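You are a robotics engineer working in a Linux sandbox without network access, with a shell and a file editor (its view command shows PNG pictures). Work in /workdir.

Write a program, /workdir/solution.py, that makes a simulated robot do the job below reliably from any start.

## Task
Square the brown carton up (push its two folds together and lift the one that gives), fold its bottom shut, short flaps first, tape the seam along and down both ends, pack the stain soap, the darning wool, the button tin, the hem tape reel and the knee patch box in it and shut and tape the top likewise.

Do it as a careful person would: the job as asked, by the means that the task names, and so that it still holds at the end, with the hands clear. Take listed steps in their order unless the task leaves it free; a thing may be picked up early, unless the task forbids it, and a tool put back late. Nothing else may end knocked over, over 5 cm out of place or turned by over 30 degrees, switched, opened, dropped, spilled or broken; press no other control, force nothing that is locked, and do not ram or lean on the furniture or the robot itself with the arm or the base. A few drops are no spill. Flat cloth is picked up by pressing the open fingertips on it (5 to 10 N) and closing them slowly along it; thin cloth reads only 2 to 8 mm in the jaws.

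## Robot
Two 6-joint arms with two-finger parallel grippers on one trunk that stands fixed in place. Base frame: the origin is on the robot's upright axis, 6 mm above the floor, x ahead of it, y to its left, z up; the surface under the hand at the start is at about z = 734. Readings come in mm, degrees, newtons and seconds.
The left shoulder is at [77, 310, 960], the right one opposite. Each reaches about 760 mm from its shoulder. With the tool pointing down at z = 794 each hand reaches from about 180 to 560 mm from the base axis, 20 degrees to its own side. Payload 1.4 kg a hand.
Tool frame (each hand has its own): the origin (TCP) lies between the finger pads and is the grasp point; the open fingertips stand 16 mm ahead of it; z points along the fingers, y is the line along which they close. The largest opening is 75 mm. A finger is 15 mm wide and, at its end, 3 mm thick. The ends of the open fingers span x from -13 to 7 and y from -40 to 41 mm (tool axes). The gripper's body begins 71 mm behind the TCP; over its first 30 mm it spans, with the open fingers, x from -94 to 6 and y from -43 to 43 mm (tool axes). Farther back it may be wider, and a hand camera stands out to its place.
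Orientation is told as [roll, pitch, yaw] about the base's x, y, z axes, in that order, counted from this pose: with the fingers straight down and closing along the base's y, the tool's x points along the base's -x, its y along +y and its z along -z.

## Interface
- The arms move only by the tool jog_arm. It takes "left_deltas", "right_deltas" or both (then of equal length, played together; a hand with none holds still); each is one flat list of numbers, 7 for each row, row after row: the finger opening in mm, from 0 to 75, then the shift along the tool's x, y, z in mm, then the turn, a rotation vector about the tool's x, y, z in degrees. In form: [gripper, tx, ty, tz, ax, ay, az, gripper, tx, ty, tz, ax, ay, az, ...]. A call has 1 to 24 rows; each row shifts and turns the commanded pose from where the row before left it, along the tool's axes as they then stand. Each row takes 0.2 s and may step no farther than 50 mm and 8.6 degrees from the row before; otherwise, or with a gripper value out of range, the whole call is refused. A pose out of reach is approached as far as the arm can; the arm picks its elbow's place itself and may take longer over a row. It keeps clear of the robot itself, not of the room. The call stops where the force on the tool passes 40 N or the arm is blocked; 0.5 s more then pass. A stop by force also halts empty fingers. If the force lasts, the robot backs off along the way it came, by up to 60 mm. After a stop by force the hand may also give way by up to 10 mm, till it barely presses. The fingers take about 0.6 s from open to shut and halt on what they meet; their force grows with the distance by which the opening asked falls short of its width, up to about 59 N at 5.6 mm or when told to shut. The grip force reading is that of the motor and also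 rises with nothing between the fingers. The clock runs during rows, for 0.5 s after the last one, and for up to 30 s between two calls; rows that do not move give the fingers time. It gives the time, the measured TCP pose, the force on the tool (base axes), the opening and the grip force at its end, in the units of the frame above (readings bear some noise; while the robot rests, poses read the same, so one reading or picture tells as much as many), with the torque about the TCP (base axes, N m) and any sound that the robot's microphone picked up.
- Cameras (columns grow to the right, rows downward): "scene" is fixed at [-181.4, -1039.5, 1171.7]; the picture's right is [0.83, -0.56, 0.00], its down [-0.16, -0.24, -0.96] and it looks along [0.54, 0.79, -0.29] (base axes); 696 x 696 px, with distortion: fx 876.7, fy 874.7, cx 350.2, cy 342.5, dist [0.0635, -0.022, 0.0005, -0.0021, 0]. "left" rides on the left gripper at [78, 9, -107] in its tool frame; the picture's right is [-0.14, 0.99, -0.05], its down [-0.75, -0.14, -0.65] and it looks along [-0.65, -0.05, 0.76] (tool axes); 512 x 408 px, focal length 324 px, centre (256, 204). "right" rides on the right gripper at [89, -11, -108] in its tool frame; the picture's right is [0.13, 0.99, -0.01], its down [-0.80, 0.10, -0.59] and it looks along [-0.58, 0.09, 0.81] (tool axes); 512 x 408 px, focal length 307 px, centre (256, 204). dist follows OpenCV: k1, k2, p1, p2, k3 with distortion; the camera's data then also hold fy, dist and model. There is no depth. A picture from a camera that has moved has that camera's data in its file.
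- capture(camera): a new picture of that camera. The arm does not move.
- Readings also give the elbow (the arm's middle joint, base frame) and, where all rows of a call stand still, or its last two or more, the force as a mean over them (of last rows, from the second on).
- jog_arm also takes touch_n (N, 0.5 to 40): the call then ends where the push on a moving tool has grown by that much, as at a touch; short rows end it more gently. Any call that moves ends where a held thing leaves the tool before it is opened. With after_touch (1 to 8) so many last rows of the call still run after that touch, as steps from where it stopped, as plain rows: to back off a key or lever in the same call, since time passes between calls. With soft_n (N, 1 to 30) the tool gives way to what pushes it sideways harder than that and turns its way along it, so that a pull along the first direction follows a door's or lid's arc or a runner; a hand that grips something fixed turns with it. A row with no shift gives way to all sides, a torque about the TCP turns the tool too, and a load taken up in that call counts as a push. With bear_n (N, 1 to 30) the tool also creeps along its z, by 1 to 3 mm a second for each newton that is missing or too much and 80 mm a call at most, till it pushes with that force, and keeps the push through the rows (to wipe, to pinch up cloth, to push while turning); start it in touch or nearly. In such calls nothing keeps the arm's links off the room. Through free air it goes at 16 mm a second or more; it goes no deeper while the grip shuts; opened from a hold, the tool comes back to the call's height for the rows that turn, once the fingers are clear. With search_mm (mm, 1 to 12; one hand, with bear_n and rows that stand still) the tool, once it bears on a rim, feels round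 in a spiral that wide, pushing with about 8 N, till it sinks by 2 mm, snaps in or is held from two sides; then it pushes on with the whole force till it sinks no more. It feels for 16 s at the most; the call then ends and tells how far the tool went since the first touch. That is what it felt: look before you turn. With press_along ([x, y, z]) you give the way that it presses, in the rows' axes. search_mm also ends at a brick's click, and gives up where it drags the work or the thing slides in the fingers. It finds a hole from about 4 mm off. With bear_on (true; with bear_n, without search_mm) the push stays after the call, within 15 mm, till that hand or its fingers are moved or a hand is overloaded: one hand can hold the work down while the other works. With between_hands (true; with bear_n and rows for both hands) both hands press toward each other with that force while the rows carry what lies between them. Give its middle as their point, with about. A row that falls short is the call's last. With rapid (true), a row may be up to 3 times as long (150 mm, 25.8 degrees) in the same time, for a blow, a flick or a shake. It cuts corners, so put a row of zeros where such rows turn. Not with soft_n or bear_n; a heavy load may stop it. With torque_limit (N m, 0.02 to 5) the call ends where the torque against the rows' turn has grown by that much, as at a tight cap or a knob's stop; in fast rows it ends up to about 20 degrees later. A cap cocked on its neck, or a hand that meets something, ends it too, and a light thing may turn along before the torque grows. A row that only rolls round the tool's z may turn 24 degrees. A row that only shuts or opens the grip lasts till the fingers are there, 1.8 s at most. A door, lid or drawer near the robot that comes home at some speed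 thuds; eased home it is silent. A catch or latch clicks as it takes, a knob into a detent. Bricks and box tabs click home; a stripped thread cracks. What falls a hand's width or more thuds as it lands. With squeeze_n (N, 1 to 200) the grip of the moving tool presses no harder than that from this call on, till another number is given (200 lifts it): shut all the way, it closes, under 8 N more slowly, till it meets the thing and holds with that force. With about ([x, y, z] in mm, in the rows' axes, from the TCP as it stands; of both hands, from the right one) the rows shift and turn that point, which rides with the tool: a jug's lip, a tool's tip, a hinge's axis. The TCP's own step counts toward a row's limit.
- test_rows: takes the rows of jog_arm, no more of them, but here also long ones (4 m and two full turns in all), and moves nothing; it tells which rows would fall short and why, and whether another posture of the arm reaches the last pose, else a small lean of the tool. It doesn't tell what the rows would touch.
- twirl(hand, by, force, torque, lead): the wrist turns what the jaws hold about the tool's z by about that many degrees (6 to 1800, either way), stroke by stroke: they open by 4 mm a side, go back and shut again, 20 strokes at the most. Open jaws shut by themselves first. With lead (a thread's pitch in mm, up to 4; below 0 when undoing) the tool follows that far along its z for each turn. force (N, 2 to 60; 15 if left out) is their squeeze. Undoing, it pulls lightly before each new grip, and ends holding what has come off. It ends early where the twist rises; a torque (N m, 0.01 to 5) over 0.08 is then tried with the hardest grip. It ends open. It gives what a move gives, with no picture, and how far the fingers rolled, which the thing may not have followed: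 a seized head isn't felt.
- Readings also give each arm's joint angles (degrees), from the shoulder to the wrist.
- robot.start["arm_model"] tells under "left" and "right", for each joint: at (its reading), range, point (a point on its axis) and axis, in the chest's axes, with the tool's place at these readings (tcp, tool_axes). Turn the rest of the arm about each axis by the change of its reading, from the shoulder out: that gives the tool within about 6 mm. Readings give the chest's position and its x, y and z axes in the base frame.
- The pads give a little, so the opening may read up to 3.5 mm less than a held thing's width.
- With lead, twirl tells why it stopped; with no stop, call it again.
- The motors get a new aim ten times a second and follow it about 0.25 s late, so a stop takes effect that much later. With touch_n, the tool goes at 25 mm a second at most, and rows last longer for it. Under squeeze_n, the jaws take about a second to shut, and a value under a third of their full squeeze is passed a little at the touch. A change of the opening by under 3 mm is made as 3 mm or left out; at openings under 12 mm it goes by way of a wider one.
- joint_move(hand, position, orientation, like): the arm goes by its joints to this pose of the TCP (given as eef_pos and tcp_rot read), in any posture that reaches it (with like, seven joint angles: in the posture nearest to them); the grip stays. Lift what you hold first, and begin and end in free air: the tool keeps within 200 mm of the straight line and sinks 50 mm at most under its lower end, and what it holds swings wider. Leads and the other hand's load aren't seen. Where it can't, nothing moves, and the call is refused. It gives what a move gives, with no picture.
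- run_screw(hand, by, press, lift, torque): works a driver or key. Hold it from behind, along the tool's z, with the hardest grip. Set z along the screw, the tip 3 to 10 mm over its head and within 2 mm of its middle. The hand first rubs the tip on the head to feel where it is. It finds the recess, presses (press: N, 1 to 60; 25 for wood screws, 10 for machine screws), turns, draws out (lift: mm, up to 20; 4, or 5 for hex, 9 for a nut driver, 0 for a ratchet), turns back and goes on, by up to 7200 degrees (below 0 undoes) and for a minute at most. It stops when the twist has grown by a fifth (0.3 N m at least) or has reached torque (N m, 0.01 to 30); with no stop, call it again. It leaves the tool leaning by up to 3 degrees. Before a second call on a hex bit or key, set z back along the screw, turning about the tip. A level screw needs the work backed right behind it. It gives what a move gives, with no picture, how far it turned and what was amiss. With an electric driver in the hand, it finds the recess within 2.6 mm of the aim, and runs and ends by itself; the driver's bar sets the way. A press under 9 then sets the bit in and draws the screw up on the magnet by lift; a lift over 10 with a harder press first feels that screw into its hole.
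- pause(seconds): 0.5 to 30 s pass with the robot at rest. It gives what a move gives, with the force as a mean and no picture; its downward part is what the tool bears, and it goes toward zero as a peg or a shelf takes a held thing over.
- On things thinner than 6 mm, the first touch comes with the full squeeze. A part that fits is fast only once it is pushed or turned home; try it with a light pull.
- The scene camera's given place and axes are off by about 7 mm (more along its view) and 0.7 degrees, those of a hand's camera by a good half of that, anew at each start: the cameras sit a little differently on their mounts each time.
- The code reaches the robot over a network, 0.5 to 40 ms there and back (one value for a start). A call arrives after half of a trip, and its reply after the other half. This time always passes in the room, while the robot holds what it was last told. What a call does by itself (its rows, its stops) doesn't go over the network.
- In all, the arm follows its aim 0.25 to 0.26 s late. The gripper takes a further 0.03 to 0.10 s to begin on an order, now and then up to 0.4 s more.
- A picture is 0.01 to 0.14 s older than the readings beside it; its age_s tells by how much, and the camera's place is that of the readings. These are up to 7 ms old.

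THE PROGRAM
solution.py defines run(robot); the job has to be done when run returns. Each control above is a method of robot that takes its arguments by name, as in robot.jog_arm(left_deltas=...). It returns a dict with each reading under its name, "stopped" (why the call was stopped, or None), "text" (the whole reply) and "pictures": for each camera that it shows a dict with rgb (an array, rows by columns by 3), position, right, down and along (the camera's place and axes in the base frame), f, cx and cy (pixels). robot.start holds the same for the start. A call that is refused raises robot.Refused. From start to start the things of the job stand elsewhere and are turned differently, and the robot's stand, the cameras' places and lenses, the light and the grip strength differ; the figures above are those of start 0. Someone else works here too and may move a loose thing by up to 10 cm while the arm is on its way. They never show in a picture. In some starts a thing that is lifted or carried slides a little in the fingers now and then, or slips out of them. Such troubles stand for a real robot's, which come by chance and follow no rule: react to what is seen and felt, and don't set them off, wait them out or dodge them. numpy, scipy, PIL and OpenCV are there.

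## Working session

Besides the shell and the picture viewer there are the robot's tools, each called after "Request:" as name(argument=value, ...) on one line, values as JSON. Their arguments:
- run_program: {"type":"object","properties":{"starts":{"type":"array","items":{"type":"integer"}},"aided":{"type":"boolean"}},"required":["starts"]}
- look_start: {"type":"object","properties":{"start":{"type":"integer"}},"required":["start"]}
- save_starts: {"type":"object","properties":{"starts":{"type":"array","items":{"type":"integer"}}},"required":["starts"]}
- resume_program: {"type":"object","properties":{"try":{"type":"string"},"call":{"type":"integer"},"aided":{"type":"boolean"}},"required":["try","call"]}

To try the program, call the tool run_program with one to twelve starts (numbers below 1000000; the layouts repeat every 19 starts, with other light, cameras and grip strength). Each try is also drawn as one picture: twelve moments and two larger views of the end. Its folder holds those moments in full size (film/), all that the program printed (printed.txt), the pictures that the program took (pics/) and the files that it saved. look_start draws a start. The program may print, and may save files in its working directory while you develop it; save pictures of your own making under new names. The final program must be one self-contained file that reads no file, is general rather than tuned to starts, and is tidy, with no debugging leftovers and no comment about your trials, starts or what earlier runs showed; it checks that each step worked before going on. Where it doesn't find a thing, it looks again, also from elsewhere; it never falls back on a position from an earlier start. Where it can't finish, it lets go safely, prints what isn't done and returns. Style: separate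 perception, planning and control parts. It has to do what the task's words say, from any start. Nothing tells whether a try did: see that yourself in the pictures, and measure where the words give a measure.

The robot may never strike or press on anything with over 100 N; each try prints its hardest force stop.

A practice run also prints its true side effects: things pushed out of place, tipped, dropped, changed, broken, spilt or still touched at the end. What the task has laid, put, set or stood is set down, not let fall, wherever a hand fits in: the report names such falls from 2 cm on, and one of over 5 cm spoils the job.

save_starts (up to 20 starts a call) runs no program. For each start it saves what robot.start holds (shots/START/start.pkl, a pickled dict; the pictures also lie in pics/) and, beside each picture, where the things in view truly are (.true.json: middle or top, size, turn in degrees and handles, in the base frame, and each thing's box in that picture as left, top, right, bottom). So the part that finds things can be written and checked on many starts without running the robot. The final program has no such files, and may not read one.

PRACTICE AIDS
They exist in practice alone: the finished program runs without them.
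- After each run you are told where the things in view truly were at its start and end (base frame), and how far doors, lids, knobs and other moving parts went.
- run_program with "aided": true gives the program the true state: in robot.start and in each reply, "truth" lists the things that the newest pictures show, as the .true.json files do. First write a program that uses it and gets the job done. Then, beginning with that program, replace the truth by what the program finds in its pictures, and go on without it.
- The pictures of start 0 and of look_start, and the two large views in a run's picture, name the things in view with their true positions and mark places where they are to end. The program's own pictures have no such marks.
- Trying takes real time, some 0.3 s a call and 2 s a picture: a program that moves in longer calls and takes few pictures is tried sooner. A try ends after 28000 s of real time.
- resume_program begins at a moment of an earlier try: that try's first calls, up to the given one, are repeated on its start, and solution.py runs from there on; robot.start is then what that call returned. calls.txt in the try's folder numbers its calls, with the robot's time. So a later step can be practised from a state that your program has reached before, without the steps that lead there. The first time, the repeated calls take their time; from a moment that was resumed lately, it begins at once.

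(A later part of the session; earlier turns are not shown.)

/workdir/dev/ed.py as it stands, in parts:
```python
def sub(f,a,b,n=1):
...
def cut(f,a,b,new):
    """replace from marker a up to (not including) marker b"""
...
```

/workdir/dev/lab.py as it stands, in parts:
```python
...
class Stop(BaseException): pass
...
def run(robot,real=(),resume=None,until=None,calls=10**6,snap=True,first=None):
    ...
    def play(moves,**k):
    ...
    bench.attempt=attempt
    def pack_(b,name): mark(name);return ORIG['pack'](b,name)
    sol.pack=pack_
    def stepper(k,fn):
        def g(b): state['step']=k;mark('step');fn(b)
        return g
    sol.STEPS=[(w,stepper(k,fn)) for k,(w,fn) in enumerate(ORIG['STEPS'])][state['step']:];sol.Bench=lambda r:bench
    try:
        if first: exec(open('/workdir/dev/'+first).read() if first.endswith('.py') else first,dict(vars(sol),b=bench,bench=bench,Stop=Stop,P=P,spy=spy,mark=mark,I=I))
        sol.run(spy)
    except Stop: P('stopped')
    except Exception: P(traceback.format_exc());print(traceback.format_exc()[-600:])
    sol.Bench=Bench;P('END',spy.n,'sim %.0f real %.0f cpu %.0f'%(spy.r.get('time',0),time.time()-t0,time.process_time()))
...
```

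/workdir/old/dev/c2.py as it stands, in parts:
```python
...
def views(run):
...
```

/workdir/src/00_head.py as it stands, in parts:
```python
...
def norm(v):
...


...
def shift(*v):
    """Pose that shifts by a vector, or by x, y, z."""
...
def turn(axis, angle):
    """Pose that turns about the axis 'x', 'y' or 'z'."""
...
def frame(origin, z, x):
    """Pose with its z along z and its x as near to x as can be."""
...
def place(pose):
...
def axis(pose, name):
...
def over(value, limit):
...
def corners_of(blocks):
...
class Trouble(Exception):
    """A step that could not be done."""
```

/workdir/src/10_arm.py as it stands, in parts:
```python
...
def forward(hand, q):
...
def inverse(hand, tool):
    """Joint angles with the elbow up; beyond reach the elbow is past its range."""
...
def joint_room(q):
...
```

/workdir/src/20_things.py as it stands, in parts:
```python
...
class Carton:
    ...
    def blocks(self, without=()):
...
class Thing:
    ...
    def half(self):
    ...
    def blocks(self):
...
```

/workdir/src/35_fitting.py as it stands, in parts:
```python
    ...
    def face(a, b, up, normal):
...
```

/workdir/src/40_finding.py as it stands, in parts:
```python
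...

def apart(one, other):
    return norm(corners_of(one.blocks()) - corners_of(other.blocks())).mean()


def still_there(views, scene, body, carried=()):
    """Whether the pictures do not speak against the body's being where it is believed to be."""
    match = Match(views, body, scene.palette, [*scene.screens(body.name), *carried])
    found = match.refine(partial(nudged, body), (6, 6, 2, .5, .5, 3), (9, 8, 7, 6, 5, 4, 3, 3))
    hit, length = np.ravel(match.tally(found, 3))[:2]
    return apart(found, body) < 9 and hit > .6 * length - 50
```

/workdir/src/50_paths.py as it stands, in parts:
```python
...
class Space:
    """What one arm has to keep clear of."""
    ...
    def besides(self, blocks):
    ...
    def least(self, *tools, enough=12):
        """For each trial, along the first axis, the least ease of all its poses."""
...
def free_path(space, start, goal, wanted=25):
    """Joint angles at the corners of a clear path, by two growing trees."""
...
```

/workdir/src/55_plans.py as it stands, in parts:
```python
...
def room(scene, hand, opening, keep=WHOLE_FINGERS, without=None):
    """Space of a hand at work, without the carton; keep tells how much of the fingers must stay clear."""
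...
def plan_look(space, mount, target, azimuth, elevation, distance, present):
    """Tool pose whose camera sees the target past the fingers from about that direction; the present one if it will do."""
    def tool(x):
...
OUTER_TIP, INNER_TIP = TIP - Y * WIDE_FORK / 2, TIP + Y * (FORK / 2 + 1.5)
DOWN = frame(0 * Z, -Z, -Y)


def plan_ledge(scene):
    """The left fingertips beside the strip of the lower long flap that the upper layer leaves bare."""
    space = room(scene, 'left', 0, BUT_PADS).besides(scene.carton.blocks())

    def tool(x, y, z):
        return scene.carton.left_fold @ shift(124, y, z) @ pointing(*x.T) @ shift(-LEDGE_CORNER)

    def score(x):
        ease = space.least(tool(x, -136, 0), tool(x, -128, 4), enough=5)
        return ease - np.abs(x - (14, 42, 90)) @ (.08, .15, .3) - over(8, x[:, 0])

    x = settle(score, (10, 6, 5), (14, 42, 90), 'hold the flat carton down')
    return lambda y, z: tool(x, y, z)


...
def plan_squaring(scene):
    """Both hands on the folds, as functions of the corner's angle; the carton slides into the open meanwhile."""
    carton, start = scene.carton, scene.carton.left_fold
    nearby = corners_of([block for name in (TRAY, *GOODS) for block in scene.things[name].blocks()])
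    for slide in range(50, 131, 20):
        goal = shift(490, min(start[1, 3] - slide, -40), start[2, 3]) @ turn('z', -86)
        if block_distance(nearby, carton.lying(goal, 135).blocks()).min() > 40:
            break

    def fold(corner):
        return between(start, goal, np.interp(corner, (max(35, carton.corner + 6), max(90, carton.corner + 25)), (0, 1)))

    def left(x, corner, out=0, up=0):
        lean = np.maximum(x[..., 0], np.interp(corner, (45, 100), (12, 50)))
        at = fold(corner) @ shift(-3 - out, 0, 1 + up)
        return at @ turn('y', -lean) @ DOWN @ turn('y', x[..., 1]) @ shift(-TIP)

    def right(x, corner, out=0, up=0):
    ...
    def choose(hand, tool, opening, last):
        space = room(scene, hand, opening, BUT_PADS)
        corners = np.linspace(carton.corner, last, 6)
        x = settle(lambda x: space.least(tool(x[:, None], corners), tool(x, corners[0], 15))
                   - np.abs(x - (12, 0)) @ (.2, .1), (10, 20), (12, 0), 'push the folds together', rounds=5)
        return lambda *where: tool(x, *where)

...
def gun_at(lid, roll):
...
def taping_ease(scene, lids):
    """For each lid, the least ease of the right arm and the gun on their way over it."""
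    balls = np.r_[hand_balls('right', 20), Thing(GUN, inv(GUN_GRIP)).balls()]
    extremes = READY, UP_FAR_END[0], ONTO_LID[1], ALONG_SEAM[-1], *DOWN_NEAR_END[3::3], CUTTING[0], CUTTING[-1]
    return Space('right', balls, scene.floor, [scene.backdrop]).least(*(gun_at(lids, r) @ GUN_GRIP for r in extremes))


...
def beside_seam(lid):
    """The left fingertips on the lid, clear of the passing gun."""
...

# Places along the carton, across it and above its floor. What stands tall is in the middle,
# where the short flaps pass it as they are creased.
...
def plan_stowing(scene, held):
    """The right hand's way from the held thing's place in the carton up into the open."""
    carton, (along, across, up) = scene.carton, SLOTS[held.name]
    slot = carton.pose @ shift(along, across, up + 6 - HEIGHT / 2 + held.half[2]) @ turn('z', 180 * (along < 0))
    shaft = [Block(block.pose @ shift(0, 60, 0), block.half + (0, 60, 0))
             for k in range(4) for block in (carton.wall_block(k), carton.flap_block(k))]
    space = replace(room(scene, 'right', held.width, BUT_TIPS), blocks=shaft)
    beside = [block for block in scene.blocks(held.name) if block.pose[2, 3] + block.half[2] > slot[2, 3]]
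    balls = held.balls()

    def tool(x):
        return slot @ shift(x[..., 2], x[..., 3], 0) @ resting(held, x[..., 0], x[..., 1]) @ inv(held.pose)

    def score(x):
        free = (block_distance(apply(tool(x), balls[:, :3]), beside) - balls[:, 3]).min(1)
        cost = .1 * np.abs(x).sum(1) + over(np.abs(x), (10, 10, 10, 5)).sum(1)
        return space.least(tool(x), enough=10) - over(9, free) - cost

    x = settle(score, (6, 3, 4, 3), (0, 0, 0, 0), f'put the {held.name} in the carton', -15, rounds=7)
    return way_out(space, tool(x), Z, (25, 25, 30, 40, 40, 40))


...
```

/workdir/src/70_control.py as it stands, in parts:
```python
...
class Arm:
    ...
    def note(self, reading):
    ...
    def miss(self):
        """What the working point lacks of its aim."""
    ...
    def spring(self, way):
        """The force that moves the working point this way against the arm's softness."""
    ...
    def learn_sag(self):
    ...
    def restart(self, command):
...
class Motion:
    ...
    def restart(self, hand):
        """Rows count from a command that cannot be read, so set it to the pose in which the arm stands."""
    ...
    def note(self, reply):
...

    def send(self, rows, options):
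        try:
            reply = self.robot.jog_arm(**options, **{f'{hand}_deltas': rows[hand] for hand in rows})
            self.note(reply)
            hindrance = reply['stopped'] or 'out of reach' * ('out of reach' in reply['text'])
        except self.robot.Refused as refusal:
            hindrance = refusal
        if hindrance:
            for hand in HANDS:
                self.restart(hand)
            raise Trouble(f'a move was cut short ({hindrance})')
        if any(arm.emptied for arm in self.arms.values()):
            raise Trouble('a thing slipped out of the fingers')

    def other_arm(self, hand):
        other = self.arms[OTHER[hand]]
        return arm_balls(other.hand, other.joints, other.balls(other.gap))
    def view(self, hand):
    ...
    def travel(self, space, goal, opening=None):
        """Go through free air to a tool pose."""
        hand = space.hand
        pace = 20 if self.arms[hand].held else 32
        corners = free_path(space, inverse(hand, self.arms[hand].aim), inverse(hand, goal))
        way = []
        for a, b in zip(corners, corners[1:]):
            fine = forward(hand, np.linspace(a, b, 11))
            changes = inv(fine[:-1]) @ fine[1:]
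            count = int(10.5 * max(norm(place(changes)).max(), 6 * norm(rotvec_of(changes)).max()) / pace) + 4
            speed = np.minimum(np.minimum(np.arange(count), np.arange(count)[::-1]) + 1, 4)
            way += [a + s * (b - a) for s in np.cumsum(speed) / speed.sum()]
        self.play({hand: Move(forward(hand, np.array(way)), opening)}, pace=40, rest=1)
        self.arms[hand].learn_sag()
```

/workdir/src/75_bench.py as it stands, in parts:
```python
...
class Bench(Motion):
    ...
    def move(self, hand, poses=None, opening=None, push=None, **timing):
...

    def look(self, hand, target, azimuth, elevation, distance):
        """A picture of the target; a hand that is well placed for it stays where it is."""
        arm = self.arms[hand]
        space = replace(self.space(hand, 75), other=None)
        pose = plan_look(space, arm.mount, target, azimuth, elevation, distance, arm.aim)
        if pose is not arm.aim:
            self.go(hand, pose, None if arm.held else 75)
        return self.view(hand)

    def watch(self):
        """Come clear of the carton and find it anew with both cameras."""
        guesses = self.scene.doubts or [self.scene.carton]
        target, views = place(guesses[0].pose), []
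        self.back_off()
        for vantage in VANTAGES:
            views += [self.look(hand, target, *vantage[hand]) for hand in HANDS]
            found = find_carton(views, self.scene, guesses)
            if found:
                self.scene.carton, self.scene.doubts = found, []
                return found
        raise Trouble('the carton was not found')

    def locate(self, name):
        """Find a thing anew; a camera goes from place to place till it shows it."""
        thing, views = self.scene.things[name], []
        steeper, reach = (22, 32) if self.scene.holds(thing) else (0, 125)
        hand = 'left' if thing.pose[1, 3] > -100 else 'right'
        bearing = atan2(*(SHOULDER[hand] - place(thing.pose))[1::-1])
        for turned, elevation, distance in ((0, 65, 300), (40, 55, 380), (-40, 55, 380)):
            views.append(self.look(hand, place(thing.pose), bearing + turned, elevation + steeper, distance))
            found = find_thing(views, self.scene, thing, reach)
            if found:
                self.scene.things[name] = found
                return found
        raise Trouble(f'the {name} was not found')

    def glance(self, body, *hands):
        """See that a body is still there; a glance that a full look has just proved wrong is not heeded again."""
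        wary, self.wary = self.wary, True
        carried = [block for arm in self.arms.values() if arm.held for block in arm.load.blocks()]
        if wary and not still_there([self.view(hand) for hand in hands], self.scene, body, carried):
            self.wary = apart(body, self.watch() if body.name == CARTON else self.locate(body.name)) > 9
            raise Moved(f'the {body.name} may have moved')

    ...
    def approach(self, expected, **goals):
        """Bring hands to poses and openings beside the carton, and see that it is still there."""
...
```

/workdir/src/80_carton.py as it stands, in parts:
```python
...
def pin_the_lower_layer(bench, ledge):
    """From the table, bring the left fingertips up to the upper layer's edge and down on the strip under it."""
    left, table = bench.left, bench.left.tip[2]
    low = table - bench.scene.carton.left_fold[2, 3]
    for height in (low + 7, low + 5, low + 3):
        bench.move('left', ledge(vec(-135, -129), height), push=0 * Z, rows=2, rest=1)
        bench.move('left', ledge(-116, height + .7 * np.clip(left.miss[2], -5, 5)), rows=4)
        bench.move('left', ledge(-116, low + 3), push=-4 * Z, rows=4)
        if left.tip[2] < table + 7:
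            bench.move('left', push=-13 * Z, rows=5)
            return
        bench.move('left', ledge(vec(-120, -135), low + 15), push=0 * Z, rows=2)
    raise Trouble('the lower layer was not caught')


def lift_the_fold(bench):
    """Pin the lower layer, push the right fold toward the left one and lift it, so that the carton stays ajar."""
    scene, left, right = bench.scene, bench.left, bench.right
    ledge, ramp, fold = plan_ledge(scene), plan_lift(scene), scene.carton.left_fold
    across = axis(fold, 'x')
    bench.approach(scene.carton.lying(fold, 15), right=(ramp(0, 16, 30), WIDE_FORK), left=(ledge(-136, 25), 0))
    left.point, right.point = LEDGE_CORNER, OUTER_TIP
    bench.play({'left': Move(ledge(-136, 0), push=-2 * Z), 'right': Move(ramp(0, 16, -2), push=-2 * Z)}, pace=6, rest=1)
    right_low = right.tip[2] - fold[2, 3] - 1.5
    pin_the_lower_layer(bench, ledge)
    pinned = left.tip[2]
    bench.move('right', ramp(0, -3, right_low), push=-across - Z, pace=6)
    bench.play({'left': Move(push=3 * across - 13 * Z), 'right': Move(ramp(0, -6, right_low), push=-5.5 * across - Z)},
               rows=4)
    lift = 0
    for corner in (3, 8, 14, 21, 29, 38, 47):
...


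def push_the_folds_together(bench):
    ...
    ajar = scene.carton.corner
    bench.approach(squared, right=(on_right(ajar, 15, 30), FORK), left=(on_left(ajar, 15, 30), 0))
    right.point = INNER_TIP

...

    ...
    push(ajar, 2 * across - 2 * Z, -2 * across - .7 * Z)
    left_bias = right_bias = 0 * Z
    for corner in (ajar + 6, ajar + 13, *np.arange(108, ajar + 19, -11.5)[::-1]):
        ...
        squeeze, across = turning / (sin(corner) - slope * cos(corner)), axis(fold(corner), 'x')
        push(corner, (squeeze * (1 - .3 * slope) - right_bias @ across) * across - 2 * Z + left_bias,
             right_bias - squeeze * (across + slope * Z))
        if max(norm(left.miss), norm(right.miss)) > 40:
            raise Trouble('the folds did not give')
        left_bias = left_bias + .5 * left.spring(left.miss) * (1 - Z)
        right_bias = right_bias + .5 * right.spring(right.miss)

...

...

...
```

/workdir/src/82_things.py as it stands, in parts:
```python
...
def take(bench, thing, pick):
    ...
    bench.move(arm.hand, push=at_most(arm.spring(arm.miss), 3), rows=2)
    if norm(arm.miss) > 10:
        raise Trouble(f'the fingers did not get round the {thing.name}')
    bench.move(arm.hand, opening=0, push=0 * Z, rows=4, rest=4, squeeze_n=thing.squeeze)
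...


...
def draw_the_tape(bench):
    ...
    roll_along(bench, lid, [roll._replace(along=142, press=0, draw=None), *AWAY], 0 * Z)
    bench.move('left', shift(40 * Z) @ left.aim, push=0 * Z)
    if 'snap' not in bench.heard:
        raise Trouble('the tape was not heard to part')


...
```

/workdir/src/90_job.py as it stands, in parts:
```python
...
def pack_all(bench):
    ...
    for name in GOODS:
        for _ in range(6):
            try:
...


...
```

```bash
cd /workdir; cat dev/ed.py; cat > /tmp/e1.py <<'E'
import sys; sys.path.insert(0,'/workdir/dev')
from ed import *
# A1
sub('80',"""    for height in (low + 7, low + 5, low + 3):
""","""    height = low + 6.5
    for _ in range(4):
""")
sub('80',"""        if left.tip[2] < table + 7:
            bench.move('left', push=-13 * Z, rows=5)
            return
""","""        on_top, before_it = left.tip[2] > table + 7, norm(left.miss[:2]) > 10
        if not (on_top or before_it):
            bench.move('left', push=-13 * Z, rows=5)
            return
        height += -2 if on_top else 3
""")
sub('80',"""right=(ramp(0, 16, 30), WIDE_FORK)""","""right=(ramp(0, 10, 30), WIDE_FORK)""")
sub('80',"""Move(ramp(0, 16, -2), push=-2 * Z)""","""Move(ramp(0, 10, -2), push=-2 * Z)""")
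sub('80',"""    bench.move('right', ramp(0, -3, right_low), push=-across - Z, pace=6)
    bench.play({'left': Move(push=3 * across - 13 * Z), 'right': Move(ramp(0, -6, right_low), push=-5.5 * across - Z)},
               rows=4)
""","""    bench.move('right', ramp(0, -3, right_low + 4.5), push=-across, pace=4)
    bench.play({'left': Move(push=3 * across - 13 * Z), 'right': Move(ramp(0, -6, right_low + 3), push=-5.5 * across)},
               rows=4)
""")
# A2
cut('80',"    bench.approach(squared,","    left_bias = right_bias","""    bench.approach(squared, right=(on_right(ajar, 24, 30), FORK), left=(on_left(ajar, 0, 30), 0))
    right.point = INNER_TIP
    bench.play({'left': Move(on_left(ajar), push=-2 * Z), 'right': Move(on_right(ajar, 24), push=-.5 * Z)}, pace=6)
    low = -left.miss[2]

    def push(corner, left_push, right_push):
        bench.play({'left': Move(on_left(corner, 0, low), push=left_push),
                    'right': Move(on_right(corner), push=right_push)}, pace=6, rows=3)

    across = axis(fold(ajar), 'x')
    push(ajar, across - 2 * Z, -2 * across - .7 * Z)
""")
sub('80',"""        push(corner, (squeeze * (1 - .3 * slope) - right_bias @ across) * across - 2 * Z + left_bias,
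             right_bias - squeeze * (across + slope * Z))
""","""        backing, planted = squeeze * (1 - .3 * slope) - right_bias @ across, corner < PLANTED_TO + 6
        down = 2 if planted else over(backing * cos(corner) / sin(corner), 0)
        push(corner, backing * across - down * Z + left_bias, right_bias - squeeze * (across + slope * Z))
""")
sub('80',"""        left_bias = left_bias + .5 * left.spring(left.miss) * (1 - Z)
""","""        if not planted:
            left_bias = left_bias + .5 * left.spring(left.miss)
""")
sub('55',"""DOWN = frame(0 * Z, -Z, -Y)
""","""DOWN = frame(0 * Z, -Z, -Y)
PLANTED_TO = 50
""")
sub('55','''    """Both hands on the folds, as functions of the corner's angle; the carton slides into the open meanwhile."""
    carton, start = scene.carton, scene.carton.left_fold
''','''    """Both hands on the folds, as functions of the corner's angle.

    The left fingertips first stand on the table as a stop. They would jam if they slid on it,
    so they rise up the wall before the carton is slid into the open.
    """
    carton, start = scene.carton, scene.carton.left_fold @ shift(-9, 0, 0)
    rising, sliding, there = np.maximum(PLANTED_TO + vec(0, 12, 46), carton.corner + vec(0, 6, 25))
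''')
sub('55',"range(50, 131, 20)","range(50 * (carton.corner < 45), 131, 20)")
sub('55',"np.interp(corner, (max(35, carton.corner + 6), max(90, carton.corner + 25)), (0, 1))","np.interp(corner, (sliding, there), (0, 1))")
sub('55',"""np.interp(corner, (45, 100), (12, 50)))
        at = fold(corner) @ shift(-3 - out, 0, 1 + up)
""","""np.interp(corner, (60, 104), (12, 50)))
        risen = np.interp(corner, (rising, sliding), (0, 12))
        at = fold(corner) @ shift(risen * cos(corner) - 3 - out, 0, risen * sin(corner) + 1 + up)
""")
sub('55',"tool(x, corners[0], 15))","tool(x, corners[0], opening / 2))")
# B
sub('70',"""        self.play({hand: Move(forward(hand, np.array(way)), opening)}, pace=40, rest=1)
""","""        if opening is not None:
            opening = np.minimum(opening, np.interp(np.linspace(0, 1, len(way)), (.4, .8), (arm.opening, 75)))
        self.play({hand: Move(forward(hand, np.array(way)), opening)}, pace=40, rest=1)
""")
sub('70','''        """Go through free air to a tool pose."""
        hand = space.hand
        pace = 20 if self.arms[hand].held else 32
        corners = free_path(space, inverse(hand, self.arms[hand].aim), inverse(hand, goal))
''','''        """Go through free air to a tool pose; the fingers spread only once they are well on their way."""
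        hand, arm = space.hand, self.arms[space.hand]
        pace = 20 if arm.held else 32
        corners = free_path(space, inverse(hand, arm.aim), inverse(hand, goal))
''')
sub('70',"self.arms[hand].learn_sag()","arm.learn_sag()")
# C
sub('55',"""    space = room(scene, 'left', 0, BUT_PADS).besides(scene.carton.blocks())
""","""    space = room(scene, 'left', 0, BUT_PADS).besides([*scene.carton.blocks(), Block(BODY[0].pose, BODY[0].half + 14)])
""")
cut('70',"    def send(","        if any(arm.emptied","""    def send(self, rows, options):
        try:
            reply = self.robot.jog_arm(**options, **{f'{hand}_deltas': rows[hand] for hand in rows})
            self.note(reply)
        except self.robot.Refused as refusal:
            reply = dict(stopped=refusal, text='')
        short = [self.arms[hand] for hand in rows if 'out of reach' in reply['text']]
        if reply['stopped'] or any(norm(arm.miss) > 15 for arm in short):
            for hand in HANDS:
                self.restart(hand)
            raise Trouble(f"a move was cut short ({reply['stopped'] or 'out of reach'})")
        for arm in short:
            wanted = arm.aim, arm.push
            self.restart(arm.hand)
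            arm.aim, arm.push = wanted
""")
# D
sub('82',"""    bench.move('left', shift(40 * Z) @ left.aim, push=0 * Z)
""","")
sub('55','''    """For each lid, the least ease of the right arm and the gun on their way over it."""''','''    """For each lid, the least ease of the left arm on it and of the right arm and the gun on their way over it."""''')
sub('55',"""    return Space('right', balls, scene.floor, [scene.backdrop]).least(*(gun_at(lids, r) @ GUN_GRIP for r in extremes))
""","""    right = Space('right', balls, scene.floor, [scene.backdrop]).least(*(gun_at(lids, r) @ GUN_GRIP for r in extremes))
    return np.minimum(right, joint_room(inverse('left', shift(18 * Z) @ beside_seam(lids))) - 3)
""")
# F
sub('55',"""    slot = carton.pose @ shift(along, across, up + 6 - HEIGHT / 2 + held.half[2]) @ turn('z', 180 * (along < 0))
""","""    bottom = carton.pose @ turn('z', 180 * (carton.pose[0, 1] < 0)) @ shift(0, 0, 6 - HEIGHT / 2)
    slot = bottom @ shift(along, across, up + held.half[2]) @ turn('z', 180 * (along < 0))
""")
sub('55',"# Places along the carton, across it and above its floor.","# Places along the carton, across it away from the robot, and above its floor.")
# G
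sub('82',"    if norm(arm.miss) > 10:\n        raise Trouble(f'the fingers did not","    if arm.miss[2] < -9 or norm(arm.miss[:2]) > 10:\n        raise Trouble(f'the fingers did not")
sub('90',"range(6)","range(10)")
sub('40',"norm(corners_of(one.blocks()) - corners_of(other.blocks())).mean()","norm((corners_of(one.blocks()) - corners_of(other.blocks()))[:, :2]).mean()")
sub('40',"apart(found, body) < 9","apart(found, body) < NOTICED")
sub('40',"def apart(","NOTICED = 12        # a smaller shift may be no more than the cameras' own error\n\n\ndef apart(")
sub('75',"self.locate(body.name)) > 9","self.locate(body.name)) > NOTICED")
# H
cut('75',"    def look(","    def watch","""    def face(self, hand, target, azimuth, elevation, distance):
        \"\"\"Turn a hand's camera on the target; a hand that is well placed for it stays where it is.\"\"\"
        arm = self.arms[hand]
        space = replace(self.space(hand, 75), other=None)
        pose = plan_look(space, arm.mount, target, azimuth, elevation, distance, arm.aim)
        if pose is not arm.aim:
            self.go(hand, pose, None if arm.held else 75)

""")
sub('75',"""            views += [self.look(hand, target, *vantage[hand]) for hand in HANDS]
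""","""            for hand in ('right', *HANDS):
                self.face(hand, target, *vantage[hand])
            views += [self.view(hand) for hand in HANDS]
""")
sub('75',"""            views.append(self.look(hand, place(thing.pose), bearing + turned, elevation + steeper, distance))
""","""            self.face(hand, place(thing.pose), bearing + turned, elevation + steeper, distance)
            views.append(self.view(hand))
""")
E
dev/py /tmp/e1.py; grep -n "\.look(" src/*; sed -n 44,90p src/80_carton.py; grep -c "park" runs/072_start3[89]/log.txt
```

```text
def sub(f,a,b,n=1):
    import glob
    if not f.startswith('/'): f=glob.glob('/workdir/src/%s*'%f)[0]
    s=open(f).read(); assert s.count(a)>=1,(f,a); assert n==0 or s.count(a)==1,('many',f,a); open(f,'w').write(s.replace(a,b))
def cut(f,a,b,new):
    """replace from marker a up to (not including) marker b"""
    import glob
    if not f.startswith('/'): f=glob.glob('/workdir/src/%s*'%f)[0]
    s=open(f).read(); i=s.index(a); j=len(s) if b is None else s.index(b,i+1); open(f,'w').write(s[:i]+new+s[j:])
                    'right': Move(ramp(corner, -6, right_low), push=lift * Z - inward)}, pace=6, rows=3)
        if norm(right.miss) > 28 or left.tip[2] > pinned + 6:
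            break
    bench.wait(3)
    bench.move('right', ramp(corner * vec(.83, .66, .5, .35), -6), push=fading(right.push, .6, .3, 0, 0), pace=6)
    bench.move('left', push=-2 * Z, rows=3)
    bench.move('right', ramp(.35 * corner, 16, 6))
    bench.move('left', ledge(vec(-132, -138), vec(9, 30)), push=0 * Z)


def push_the_folds_together(bench):
    """Open the carton well past square, so that it springs back to square."""
    scene, left, right = bench.scene, bench.left, bench.right
    on_left, on_right, fold, squared = plan_squaring(scene)
    ajar = scene.carton.corner
    bench.approach(squared, right=(on_right(ajar, 24, 30), FORK), left=(on_left(ajar, 0, 30), 0))
    right.point = INNER_TIP
    bench.play({'left': Move(on_left(ajar), push=-2 * Z), 'right': Move(on_right(ajar, 24), push=-.5 * Z)}, pace=6)
    low = -left.miss[2]

    def push(corner, left_push, right_push):
        bench.play({'left': Move(on_left(corner, 0, low), push=left_push),
                    'right': Move(on_right(corner), push=right_push)}, pace=6, rows=3)

    across = axis(fold(ajar), 'x')
    push(ajar, across - 2 * Z, -2 * across - .7 * Z)
    left_bias = right_bias = 0 * Z
    for corner in (ajar + 6, ajar + 13, *np.arange(108, ajar + 19, -11.5)[::-1]):
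        slope = WIDTH * sin(corner) / (LENGTH - 15 + WIDTH * cos(corner))
        turning = min((corner - ajar) / 4, np.interp(corner, (25, 100), (2.6, 4.2)))
        squeeze, across = turning / (sin(corner) - slope * cos(corner)), axis(fold(corner), 'x')
        backing, planted = squeeze * (1 - .3 * slope) - right_bias @ across, corner < PLANTED_TO + 6
        down = 2 if planted else over(backing * cos(corner) / sin(corner), 0)
        push(corner, backing * across - down * Z + left_bias, right_bias - squeeze * (across + slope * Z))
        if max(norm(left.miss), norm(right.miss)) > 40:
            raise Trouble('the folds did not give')
        if not planted:
            left_bias = left_bias + .5 * left.spring(left.miss)
        right_bias = right_bias + .5 * right.spring(right.miss)

    def onward(corner):
        return Z * cos(corner) - across * sin(corner)

    def bearing_down(corner, turning):
        return (Z + .2 * across) * np.clip(turning / ((Z + .2 * across) @ onward(corner)), -12, 0)

    turning = right.push @ onward(corner)
runs/072_start38/log.txt:23
runs/072_start39/log.txt:21
```

```bash
cd /workdir; dev/py - <<'E'
import sys; sys.path.insert(0,'/workdir/dev')
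from ed import *
sub('75',"for hand in ('right', *HANDS):","for hand in reversed(HANDS):")
E
time dev/dryall
```

```text
plain OK: 19
real	4m54.051s
user	9m7.939s
sys	0m1.097s
```

```bash
cd /workdir; dev/use "until='stand_the_carton_up',real='all',calls=150"
```

```text
(no output)
```

Request:
run_program(starts=[55,56,60,82,50,51], aided=true)

```text
start 55: the program ran to its end; ended at 295 s after 149 calls; force stops 0; side effects: none; picture: runs/073_start55/film.png
truly, at the start (base frame, mm): stain soap middle [552.0, 25.0, 758.0], turned 116.0 degrees; brown carton inside top [416.0, -274.0, 816.0], turned -82.0 degrees; darning wool middle [460.0, -3.0, 764.0], turned 54.0 degrees; button tin middle [363.0, 1.0, 757.0], turned -107.0 degrees; hem tape reel middle [461.0, 111.0, 758.0], turned 20.0 degrees; knee patch box middle [378.0, 88.0, 755.0], turned -180.0 degrees; brown carton left bottom flap middle [372.0, -245.0, 746.0], turned to 0.0 degrees (shut 90.0, open 0.0); brown carton front bottom flap middle [372.0, -280.0, 740.0], turned to 0.0 degrees (shut 90.0, open 0.0); brown carton left wall middle [456.0, -234.0, 746.0], turned to 2.0 degrees (shut 90.0, open 0.0); brown carton back bottom flap middle [392.0, -429.0, 749.0], turned to 0.0 degrees (shut 90.0, open 0.0); brown carton right bottom flap middle [401.0, -463.0, 742.0], turned to -0.0 degrees (shut 90.0, open 0.0); brown carton back wall middle [480.0, -417.0, 749.0], turned to 178.0 degrees (shut 90.0, open 0.0); brown carton left top flap middle [540.0, -222.0, 746.0], turned to 0.0 degrees (shut 90.0, open 0.0); brown carton front top flap middle [548.0, -257.0, 740.0], turned to 0.0 degrees (shut 90.0, open 0.0); brown carton right wall middle [485.0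, -452.0, 742.0], turned to 2.0 degrees (shut 90.0, open 0.0); brown carton back top flap middle [568.0, -405.0, 749.0], turned to 0.0 degrees (shut 90.0, open 0.0)
truly, at the end (base frame, mm): brown carton middle [502.0, -277.0, 740.0], turned -86.0 degrees; stain soap middle [552.0, 25.0, 758.0], turned 116.0 degrees; brown carton inside top [458.0, -280.0, 816.0], turned -86.0 degrees; darning wool middle [460.0, -3.0, 764.0], turned 54.0 degrees; button tin middle [363.0, 1.0, 757.0], turned -107.0 degrees; hem tape reel middle [461.0, 111.0, 758.0], turned 20.0 degrees; knee patch box middle [378.0, 88.0, 755.0], turned -180.0 degrees; brown carton back bottom flap middle [414.0, -296.0, 893.0], turned to -0.8 degrees (shut 90.0, open 0.0); brown carton right bottom flap middle [425.0, -400.0, 816.0], turned to 1.2 degrees (shut 90.0, open 0.0); brown carton back wall middle [503.0, -290.0, 893.0], turned to 95.1 degrees (shut 90.0, open 0.0); brown carton left bottom flap middle [411.0, -177.0, 817.0], turned to 0.3 degrees (shut 90.0, open 0.0); brown carton right wall middle [510.0, -395.0, 816.0], turned to 84.9 degrees (shut 90.0, open 0.0); brown carton left wall middle [495.0, -172.0, 817.0], turned to 84.9 degrees (shut 90.0, open 0.0); brown carton back top flap middle [592.0, -284.0, 893.0], turned to 0.0 degrees (shut 90.0, open 0.0); brown carton front bottom flap middle [413.0, -283.0, 740.0], turned to 0.6 degrees (shut 90.0, open 0.0); brown carton right top flap middle [595.0, -390.0, 816.0], turned to 0.0 degrees (shut 90.0, open 0.0)
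truly, parts that move: brown carton left bottom flap turns from 90 (shut) to 0 (open) degrees: 0 at the start, 0 to 0.4 on the way, 0.3 at the end; brown carton front bottom flap turns from 90 (shut) to 0 (open) degrees: 0 at the start, -0.1 to 2.4 on the way, 0.6 at the end; brown carton left wall turns from 90 (shut) to 0 (open) degrees: 2 at the start, 2 to 135 on the way, 84.9 at the end; brown carton back bottom flap turns from 90 (shut) to 0 (open) degrees: 0 at the start, -0.8 to 0.5 on the way, -0.8 at the end; brown carton right bottom flap turns from 90 (shut) to 0 (open) degrees: -0 at the start, -0.1 to 4.2 on the way, 1.2 at the end; brown carton back wall turns from 90 (shut) to 0 (open) degrees: 178 at the start, 45 to 178 on the way, 95.1 at the end; brown carton left top flap turns from 90 (shut) to 0 (open) degrees: 0 at the start, 0 to 0 on the way, 0 at the end; brown carton front top flap turns from 90 (shut) to 0 (open) degrees: 0 at the start, 0 to 0.1 on the way, 0.1 at the end

start 56: the program ran to its end; ended at 294 s after 143 calls; force stops 1, the hardest at 45 N; side effects: none; picture: runs/073_start56/film.png
truly, at the start (base frame, mm): stain soap middle [422.0, 54.0, 767.0], turned -92.0 degrees; brown carton inside top [391.0, -277.0, 826.0], turned -91.0 degrees; darning wool middle [478.0, -37.0, 773.0], turned -136.0 degrees; button tin middle [393.0, -18.0, 767.0], turned 170.0 degrees; hem tape reel middle [502.0, 55.0, 767.0], turned 165.0 degrees; knee patch box middle [588.0, -9.0, 764.0], turned 116.0 degrees; brown carton left bottom flap middle [351.0, -242.0, 755.0], turned to 0.0 degrees (shut 90.0, open 0.0); brown carton front bottom flap middle [347.0, -277.0, 749.0], turned to 0.0 degrees (shut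 90.0, open 0.0); brown carton back bottom flap middle [345.0, -427.0, 758.0], turned to 0.0 degrees (shut 90.0, open 0.0); brown carton left wall middle [436.0, -243.0, 755.0], turned to 2.0 degrees (shut 90.0, open 0.0); brown carton right bottom flap middle [349.0, -462.0, 752.0], turned to -0.0 degrees (shut 90.0, open 0.0); brown carton back wall middle [434.0, -428.0, 758.0], turned to 178.0 degrees (shut 90.0, open 0.0); brown carton right wall middle [434.0, -463.0, 752.0], turned to 2.0 degrees (shut 90.0, open 0.0); brown carton left top flap middle [521.0, -244.0, 755.0], turned to 0.0 degrees (shut 90.0, open 0.0); brown carton front top flap middle [525.0, -279.0, 749.0], turned to 0.0 degrees (shut 90.0, open 0.0); brown carton back top flap middle [523.0, -429.0, 758.0], turned to 0.0 degrees (shut 90.0, open 0.0)
truly, at the end (base frame, mm): brown carton middle [503.0, -306.0, 749.0], turned -93.0 degrees; stain soap middle [421.0, 58.0, 767.0], turned -90.0 degrees; brown carton inside top [458.0, -304.0, 826.0], turned -93.0 degrees; darning wool middle [480.0, -31.0, 773.0], turned -134.0 degrees; button tin middle [395.0, -15.0, 767.0], turned 171.0 degrees; hem tape reel middle [501.0, 61.0, 767.0], turned 167.0 degrees; knee patch box middle [589.0, -1.0, 764.0], turned 117.0 degrees; brown carton back bottom flap middle [414.0, -308.0, 903.0], turned to -0.7 degrees (shut 90.0, open 0.0); brown carton back wall middle [503.0, -312.0, 903.0], turned to 92.4 degrees (shut 90.0, open 0.0); brown carton right bottom flap middle [413.0, -417.0, 826.0], turned to 0.9 degrees (shut 90.0, open 0.0); brown carton right wall middle [498.0, -421.0, 826.0], turned to 87.6 degrees (shut 90.0, open 0.0); brown carton left bottom flap middle [423.0, -194.0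, 826.0], turned to 0.4 degrees (shut 90.0, open 0.0); brown carton back top flap middle [591.0, -316.0, 902.0], turned to 0.0 degrees (shut 90.0, open 0.0); brown carton left wall middle [508.0, -198.0, 826.0], turned to 87.6 degrees (shut 90.0, open 0.0); brown carton right top flap middle [583.0, -425.0, 826.0], turned to -0.1 degrees (shut 90.0, open 0.0); brown carton front bottom flap middle [414.0, -302.0, 750.0], turned to 1.1 degrees (shut 90.0, open 0.0)
truly, parts that move: brown carton left bottom flap turns from 90 (shut) to 0 (open) degrees: 0 at the start, 0 to 0.4 on the way, 0.4 at the end; brown carton front bottom flap turns from 90 (shut) to 0 (open) degrees: 0 at the start, -0.1 to 1.2 on the way, 1.1 at the end; brown carton back bottom flap turns from 90 (shut) to 0 (open) degrees: 0 at the start, -0.8 to 0 on the way, -0.7 at the end; brown carton left wall turns from 90 (shut) to 0 (open) degrees: 2 at the start, 2 to 135 on the way, 87.6 at the end; brown carton right bottom flap turns from 90 (shut) to 0 (open) degrees: -0 at the start, -0 to 3.9 on the way, 0.9 at the end; brown carton back wall turns from 90 (shut) to 0 (open) degrees: 178 at the start, 45 to 178 on the way, 92.4 at the end; brown carton right wall turns from 90 (shut) to 0 (open) degrees: 2 at the start, 2 to 135 on the way, 87.6 at the end; brown carton left top flap turns from 90 (shut) to 0 (open) degrees: 0 at the start, 0 to 0.2 on the way, 0.2 at the end
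108 Setback: a move was cut short (stopped in row 6 (left hand): the force on the tool passed its limit at 45 N (the readings are from after the stop); the commanded pose is now the measured one).

start 60: the program ran to its end; ended at 160 s after 81 calls; force stops 0; side effects: none; picture: runs/073_start60/film.png
truly, at the start (base frame, mm): brown carton middle [419.0, -223.0, 735.0], turned -99.0 degrees; stain soap middle [578.0, 30.0, 753.0], turned 43.0 degrees; brown carton inside top [375.0, -216.0, 811.0], turned -99.0 degrees; darning wool middle [480.0, -8.0, 759.0], turned 47.0 degrees; button tin middle [387.0, -15.0, 752.0], turned -169.0 degrees; hem tape reel middle [507.0, 75.0, 753.0], turned 131.0 degrees; knee patch box middle [390.0, 68.0, 750.0], turned -131.0 degrees; brown carton left bottom flap middle [341.0, -175.0, 741.0], turned to 0.0 degrees (shut 90.0, open 0.0); brown carton front bottom flap middle [332.0, -209.0, 735.0], turned to 0.0 degrees (shut 90.0, open 0.0); brown carton left wall middle [425.0, -188.0, 741.0], turned to 2.0 degrees (shut 90.0, open 0.0); brown carton back bottom flap middle [307.0, -356.0, 744.0], turned to 0.0 degrees (shut 90.0, open 0.0); brown carton back wall middle [395.0, -371.0, 744.0], turned to 178.0 degrees (shut 90.0, open 0.0); brown carton right bottom flap middle [305.0, -392.0, 737.0], turned to -0.0 degrees (shut 90.0, open 0.0); brown carton left top flap middle [509.0, -202.0, 741.0], turned to 0.0 degrees (shut 90.0, open 0.0); goods board middle [489.0, 31.0, 736.0], turned -82.0 degrees; brown carton front top flap middle [507.0, -237.0, 735.0], turned to 0.0 degrees (shut 90.0, open 0.0)
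truly, at the end (base frame, mm): brown carton middle [419.0, -223.0, 735.0], turned -99.0 degrees; stain soap middle [578.0, 30.0, 753.0], turned 43.0 degrees; brown carton inside top [375.0, -216.0, 811.0], turned -99.0 degrees; darning wool middle [480.0, -8.0, 759.0], turned 47.0 degrees; button tin middle [387.0, -15.0, 752.0], turned -169.0 degrees; hem tape reel middle [507.0, 75.0, 753.0], turned 131.0 degrees; knee patch box middle [390.0, 68.0, 750.0], turned -131.0 degrees; brown carton back bottom flap middle [307.0, -356.0, 744.0], turned to 0.0 degrees (shut 90.0, open 0.0); brown carton right bottom flap middle [305.0, -392.0, 737.0], turned to -0.0 degrees (shut 90.0, open 0.0); brown carton back wall middle [395.0, -371.0, 744.0], turned to 178.0 degrees (shut 90.0, open 0.0); brown carton right wall middle [389.0, -406.0, 737.0], turned to 2.0 degrees (shut 90.0, open 0.0); brown carton back top flap middle [483.0, -385.0, 744.0], turned to 0.0 degrees (shut 90.0, open 0.0); brown carton right top flap middle [473.0, -419.0, 737.0], turned to -0.0 degrees (shut 90.0, open 0.0); brown carton front bottom flap middle [332.0, -209.0, 735.0], turned to 0.0 degrees (shut 90.0, open 0.0); red tape gun middle [356.0, -615.0, 762.0], turned -3.0 degrees; brown carton left bottom flap middle [341.0, -175.0, 741.0], turned to 0.0 degrees (shut 90.0, open 0.0)
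truly, parts that move: brown carton left bottom flap turns from 90 (shut) to 0 (open) degrees: 0 at the start, 0 to 0 on the way, 0 at the end; brown carton front bottom flap turns from 90 (shut) to 0 (open) degrees: 0 at the start, 0 to 0 on the way, 0 at the end; brown carton left wall turns from 90 (shut) to 0 (open) degrees: 2 at the start, 2 to 2 on the way, 2 at the end; brown carton back bottom flap turns from 90 (shut) to 0 (open) degrees: 0 at the start, 0 to 0 on the way, 0 at the end; brown carton back wall turns from 90 (shut) to 0 (open) degrees: 178 at the start, 178 to 178 on the way, 178 at the end; brown carton right bottom flap turns from 90 (shut) to 0 (open) degrees: -0 at the start, -0 to -0 on the way, -0 at the end; brown carton left top flap turns from 90 (shut) to 0 (open) degrees: 0 at the start, 0 to 0 on the way, 0 at the end; brown carton front top flap turns from 90 (shut) to 0 (open) degrees: 0 at the start, 0 to 0 on the way, 0 at the end
62 Setback: no posture was found to hold the flat carton down.
67 Setback: no posture was found to hold the flat carton down.
69 Setback: no posture was found to hold the flat carton down.
71 Setback: no posture was found to hold the flat carton down.
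73 Setback: no posture was found to hold the flat carton down.
75 Setback: no posture was found to hold the flat carton down.
77 Setback: no posture was found to hold the flat carton down.
79 Not done: square the carton up, fold the bottom shut, tape the bottom, turn the carton over, pack the goods, fold the top shut, tape the top (could not open the carton).

start 82: the program ran to its end; ended at 247 s after 121 calls; force stops 0; side effects: none; picture: runs/073_start82/film.png
truly, at the start (base frame, mm): brown carton middle [488.0, -57.0, 749.0], turned -84.0 degrees; stain soap middle [485.0, 163.0, 767.0], turned 95.0 degrees; brown carton inside top [443.0, -62.0, 825.0], turned -84.0 degrees; darning wool middle [353.0, 201.0, 773.0], turned 70.0 degrees; button tin middle [368.0, 126.0, 766.0], turned 10.0 degrees; hem tape reel middle [458.0, 238.0, 767.0], turned -122.0 degrees; knee patch box middle [535.0, 250.0, 764.0], turned -31.0 degrees; brown carton front bottom flap middle [399.0, -67.0, 749.0], turned to 0.0 degrees (shut 90.0, open 0.0); brown carton left bottom flap middle [400.0, -31.0, 755.0], turned to 0.0 degrees (shut 90.0, open 0.0); brown carton back bottom flap middle [415.0, -216.0, 758.0], turned to 0.0 degrees (shut 90.0, open 0.0); brown carton right bottom flap middle [422.0, -250.0, 751.0], turned to -0.0 degrees (shut 90.0, open 0.0); brown carton left wall middle [484.0, -22.0, 755.0], turned to 2.0 degrees (shut 90.0, open 0.0); goods board middle [458.0, 196.0, 750.0], turned -65.0 degrees; brown carton back wall middle [503.0, -206.0, 758.0], turned to 178.0 degrees (shut 90.0, open 0.0); brown carton right wall middle [507.0, -242.0, 751.0], turned to 2.0 degrees (shut 90.0, open 0.0); brown carton left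 top flap middle [568.0, -14.0, 755.0], turned to 0.0 degrees (shut 90.0, open 0.0)
truly, at the end (base frame, mm): brown carton middle [505.0, -151.0, 749.0], turned -87.0 degrees; stain soap middle [484.0, 166.0, 767.0], turned 94.0 degrees; darning wool middle [352.0, 206.0, 773.0], turned 69.0 degrees; button tin middle [366.0, 131.0, 766.0], turned 9.0 degrees; hem tape reel middle [458.0, 241.0, 767.0], turned -123.0 degrees; knee patch box middle [536.0, 252.0, 764.0], turned -32.0 degrees; brown carton back bottom flap middle [417.0, -162.0, 903.0], turned to -0.8 degrees (shut 90.0, open 0.0); brown carton right bottom flap middle [426.0, -270.0, 825.0], turned to 1.2 degrees (shut 90.0, open 0.0); brown carton back wall middle [506.0, -158.0, 902.0], turned to 92.7 degrees (shut 90.0, open 0.0); brown carton left bottom flap middle [415.0, -47.0, 826.0], turned to 0.0 degrees (shut 90.0, open 0.0); brown carton right wall middle [511.0, -266.0, 825.0], turned to 87.3 degrees (shut 90.0, open 0.0); brown carton left wall middle [500.0, -43.0, 826.0], turned to 87.3 degrees (shut 90.0, open 0.0); brown carton back top flap middle [594.0, -153.0, 902.0], turned to 0.0 degrees (shut 90.0, open 0.0); brown carton front bottom flap middle [417.0, -156.0, 749.0], turned to 0.2 degrees (shut 90.0, open 0.0); brown carton left top flap middle [585.0, -39.0, 825.0], turned to 1.3 degrees (shut 90.0, open 0.0); brown carton right top flap middle [596.0, -262.0, 825.0], turned to -0.0 degrees (shut 90.0, open 0.0)
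truly, parts that move: brown carton front bottom flap turns from 90 (shut) to 0 (open) degrees: 0 at the start, 0 to 0.8 on the way, 0.2 at the end; brown carton left bottom flap turns from 90 (shut) to 0 (open) degrees: 0 at the start, 0 to 0 on the way, 0 at the end; brown carton back bottom flap turns from 90 (shut) to 0 (open) degrees: 0 at the start, -0.8 to 0 on the way, -0.8 at the end; brown carton right bottom flap turns from 90 (shut) to 0 (open) degrees: -0 at the start, -0 to 3.9 on the way, 1.2 at the end; brown carton left wall turns from 90 (shut) to 0 (open) degrees: 2 at the start, 2 to 135 on the way, 87.3 at the end; brown carton back wall turns from 90 (shut) to 0 (open) degrees: 178 at the start, 45 to 178 on the way, 92.7 at the end; brown carton right wall turns from 90 (shut) to 0 (open) degrees: 2 at the start, 2 to 135 on the way, 87.3 at the end; brown carton left top flap turns from 90 (shut) to 0 (open) degrees: 0 at the start, 0 to 1.4 on the way, 1.3 at the end

start 50: the program ran to its end; ended at 317 s after 151 calls; force stops 0; side effects: none; picture: runs/073_start50/film.png
truly, at the start (base frame, mm): brown carton middle [501.0, -103.0, 747.0], turned -72.0 degrees; stain soap middle [471.0, 104.0, 766.0], turned 63.0 degrees; brown carton inside top [458.0, -116.0, 824.0], turned -72.0 degrees; darning wool middle [544.0, 156.0, 772.0], turned -100.0 degrees; button tin middle [365.0, 136.0, 765.0], turned 44.0 degrees; hem tape reel middle [462.0, 220.0, 766.0], turned -154.0 degrees; knee patch box middle [366.0, 221.0, 763.0], turned -150.0 degrees; brown carton left bottom flap middle [409.0, -95.0, 754.0], turned to 0.0 degrees (shut 90.0, open 0.0); brown carton front bottom flap middle [416.0, -130.0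, 747.0], turned to 0.0 degrees (shut 90.0, open 0.0); goods board middle [460.0, 156.0, 749.0], turned -99.0 degrees; brown carton left wall middle [490.0, -69.0, 754.0], turned to 2.0 degrees (shut 90.0, open 0.0); brown carton back bottom flap middle [462.0, -272.0, 756.0], turned to 0.0 degrees (shut 90.0, open 0.0); brown carton right bottom flap middle [476.0, -305.0, 750.0], turned to -0.0 degrees (shut 90.0, open 0.0); brown carton back wall middle [547.0, -245.0, 756.0], turned to 178.0 degrees (shut 90.0, open 0.0); brown carton left top flap middle [571.0, -43.0, 754.0], turned to 0.0 degrees (shut 90.0, open 0.0); brown carton front top flap middle [585.0, -75.0, 747.0], turned to 0.0 degrees (shut 90.0, open 0.0)
truly, at the end (base frame, mm): brown carton middle [522.0, -114.0, 747.0], turned -76.0 degrees; stain soap middle [471.0, 104.0, 766.0], turned 63.0 degrees; brown carton inside top [478.0, -125.0, 824.0], turned -76.0 degrees; darning wool middle [544.0, 156.0, 772.0], turned -100.0 degrees; button tin middle [365.0, 136.0, 765.0], turned 44.0 degrees; hem tape reel middle [462.0, 220.0, 766.0], turned -154.0 degrees; knee patch box middle [366.0, 221.0, 763.0], turned -150.0 degrees; brown carton back bottom flap middle [469.0, -276.0, 789.0], turned to -0.5 degrees (shut 90.0, open 0.0); brown carton right bottom flap middle [482.0, -312.0, 767.0], turned to 1.1 degrees (shut 90.0, open 0.0); brown carton back wall middle [556.0, -256.0, 788.0], turned to 165.7 degrees (shut 90.0, open 0.0); brown carton left bottom flap middle [430.0, -98.0, 770.0], turned to 0.1 degrees (shut 90.0, open 0.0); brown carton right wall middle [565.0, -293.0, 766.0], turned to 14.3 degrees (shut 90.0, open 0.0); goods board middle [460.0, 156.0, 749.0], turned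 -99.0 degrees; brown carton front bottom flap middle [435.0, -135.0, 747.0], turned to -0.0 degrees (shut 90.0, open 0.0); brown carton left wall middle [513.0, -78.0, 770.0], turned to 14.3 degrees (shut 90.0, open 0.0); brown carton left top flap middle [596.0, -58.0, 770.0], turned to -0.1 degrees (shut 90.0, open 0.0)
truly, parts that move: brown carton left bottom flap turns from 90 (shut) to 0 (open) degrees: 0 at the start, 0 to 0.1 on the way, 0.1 at the end; brown carton front bottom flap turns from 90 (shut) to 0 (open) degrees: 0 at the start, 0 to 2.9 on the way, -0 at the end; brown carton left wall turns from 90 (shut) to 0 (open) degrees: 2 at the start, 2 to 49.8 on the way, 14.3 at the end; brown carton back bottom flap turns from 90 (shut) to 0 (open) degrees: 0 at the start, -0.8 to 0 on the way, -0.5 at the end; brown carton right bottom flap turns from 90 (shut) to 0 (open) degrees: -0 at the start, -0 to 3.9 on the way, 1.1 at the end; brown carton back wall turns from 90 (shut) to 0 (open) degrees: 178 at the start, 130.2 to 178 on the way, 165.7 at the end; brown carton left top flap turns from 90 (shut) to 0 (open) degrees: 0 at the start, -0.1 to 0 on the way, -0.1 at the end; brown carton front top flap turns from 90 (shut) to 0 (open) degrees: 0 at the start, 0 to 0 on the way, 0 at the end

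start 51: the program ran to its end; ended at 286 s after 143 calls; force stops 0; side effects: none; picture: runs/073_start51/film.png
truly, at the start (base frame, mm): stain soap middle [518.0, 117.0, 750.0], turned 118.0 degrees; brown carton inside top [458.0, -154.0, 808.0], turned -72.0 degrees; darning wool middle [416.0, 173.0, 756.0], turned -49.0 degrees; button tin middle [398.0, 89.0, 749.0], turned 53.0 degrees; hem tape reel middle [505.0, 210.0, 750.0], turned -48.0 degrees; knee patch box middle [599.0, 148.0, 747.0], turned 113.0 degrees; brown carton left bottom flap middle [409.0, -132.0, 738.0], turned to 0.0 degrees (shut 90.0, open 0.0); brown carton front bottom flap middle [416.0, -167.0, 732.0], turned to 0.0 degrees (shut 90.0, open 0.0); brown carton back bottom flap middle [462.0, -310.0, 741.0], turned to 0.0 degrees (shut 90.0, open 0.0); brown carton left wall middle [490.0, -107.0, 738.0], turned to 2.0 degrees (shut 90.0, open 0.0); brown carton right bottom flap middle [476.0, -342.0, 734.0], turned to -0.0 degrees (shut 90.0, open 0.0); brown carton back wall middle [546.0, -283.0, 741.0], turned to 178.0 degrees (shut 90.0, open 0.0); brown carton right wall middle [557.0, -316.0, 734.0], turned to 2.0 degrees (shut 90.0, open 0.0); brown carton left top flap middle [571.0, -81.0, 738.0], turned to 0.0 degrees (shut 90.0, open 0.0); brown carton front top flap middle [585.0, -113.0, 732.0], turned to 0.0 degrees (shut 90.0, open 0.0); brown carton back top flap middle [631.0, -256.0, 741.0], turned to 0.0 degrees (shut 90.0, open 0.0)
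truly, at the end (base frame, mm): brown carton middle [511.0, -147.0, 732.0], turned -89.0 degrees; stain soap middle [518.0, 117.0, 750.0], turned 118.0 degrees; darning wool middle [416.0, 173.0, 756.0], turned -49.0 degrees; button tin middle [398.0, 89.0, 749.0], turned 53.0 degrees; knee patch box middle [599.0, 148.0, 747.0], turned 113.0 degrees; brown carton back bottom flap middle [422.0, -157.0, 885.0], turned to -0.4 degrees (shut 90.0, open 0.0); brown carton right bottom flap middle [427.0, -264.0, 808.0], turned to 1.0 degrees (shut 90.0, open 0.0); brown carton back wall middle [511.0, -156.0, 885.0], turned to 93.4 degrees (shut 90.0, open 0.0); brown carton right wall middle [512.0, -263.0, 808.0], turned to 86.6 degrees (shut 90.0, open 0.0); brown carton left bottom flap middle [425.0, -41.0, 809.0], turned to 0.2 degrees (shut 90.0, open 0.0); brown carton back top flap middle [600.0, -155.0, 885.0], turned to 0.0 degrees (shut 90.0, open 0.0); brown carton left wall middle [510.0, -40.0, 809.0], turned to 86.6 degrees (shut 90.0, open 0.0); brown carton front bottom flap middle [422.0, -148.0, 732.0], turned to 1.0 degrees (shut 90.0, open 0.0); brown carton right top flap middle [597.0, -262.0, 808.0], turned to -0.0 degrees (shut 90.0, open 0.0); goods board middle [512.0, 144.0, 733.0], turned -86.0 degrees; brown carton left top flap middle [594.0, -39.0, 809.0], turned to 0.0 degrees (shut 90.0, open 0.0)
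truly, parts that move: brown carton left bottom flap turns from 90 (shut) to 0 (open) degrees: 0 at the start, 0 to 0.3 on the way, 0.2 at the end; brown carton front bottom flap turns from 90 (shut) to 0 (open) degrees: 0 at the start, 0 to 2 on the way, 1 at the end; brown carton back bottom flap turns from 90 (shut) to 0 (open) degrees: 0 at the start, -0.4 to 0 on the way, -0.4 at the end; brown carton left wall turns from 90 (shut) to 0 (open) degrees: 2 at the start, 2 to 135 on the way, 86.6 at the end; brown carton right bottom flap turns from 90 (shut) to 0 (open) degrees: -0 at the start, -0.1 to 3.7 on the way, 1 at the end; brown carton back wall turns from 90 (shut) to 0 (open) degrees: 178 at the start, 45 to 178 on the way, 93.4 at the end; brown carton right wall turns from 90 (shut) to 0 (open) degrees: 2 at the start, 2 to 135 on the way, 86.6 at the end; brown carton left top flap turns from 90 (shut) to 0 (open) degrees: 0 at the start, 0 to 0 on the way, 0 at the end
```

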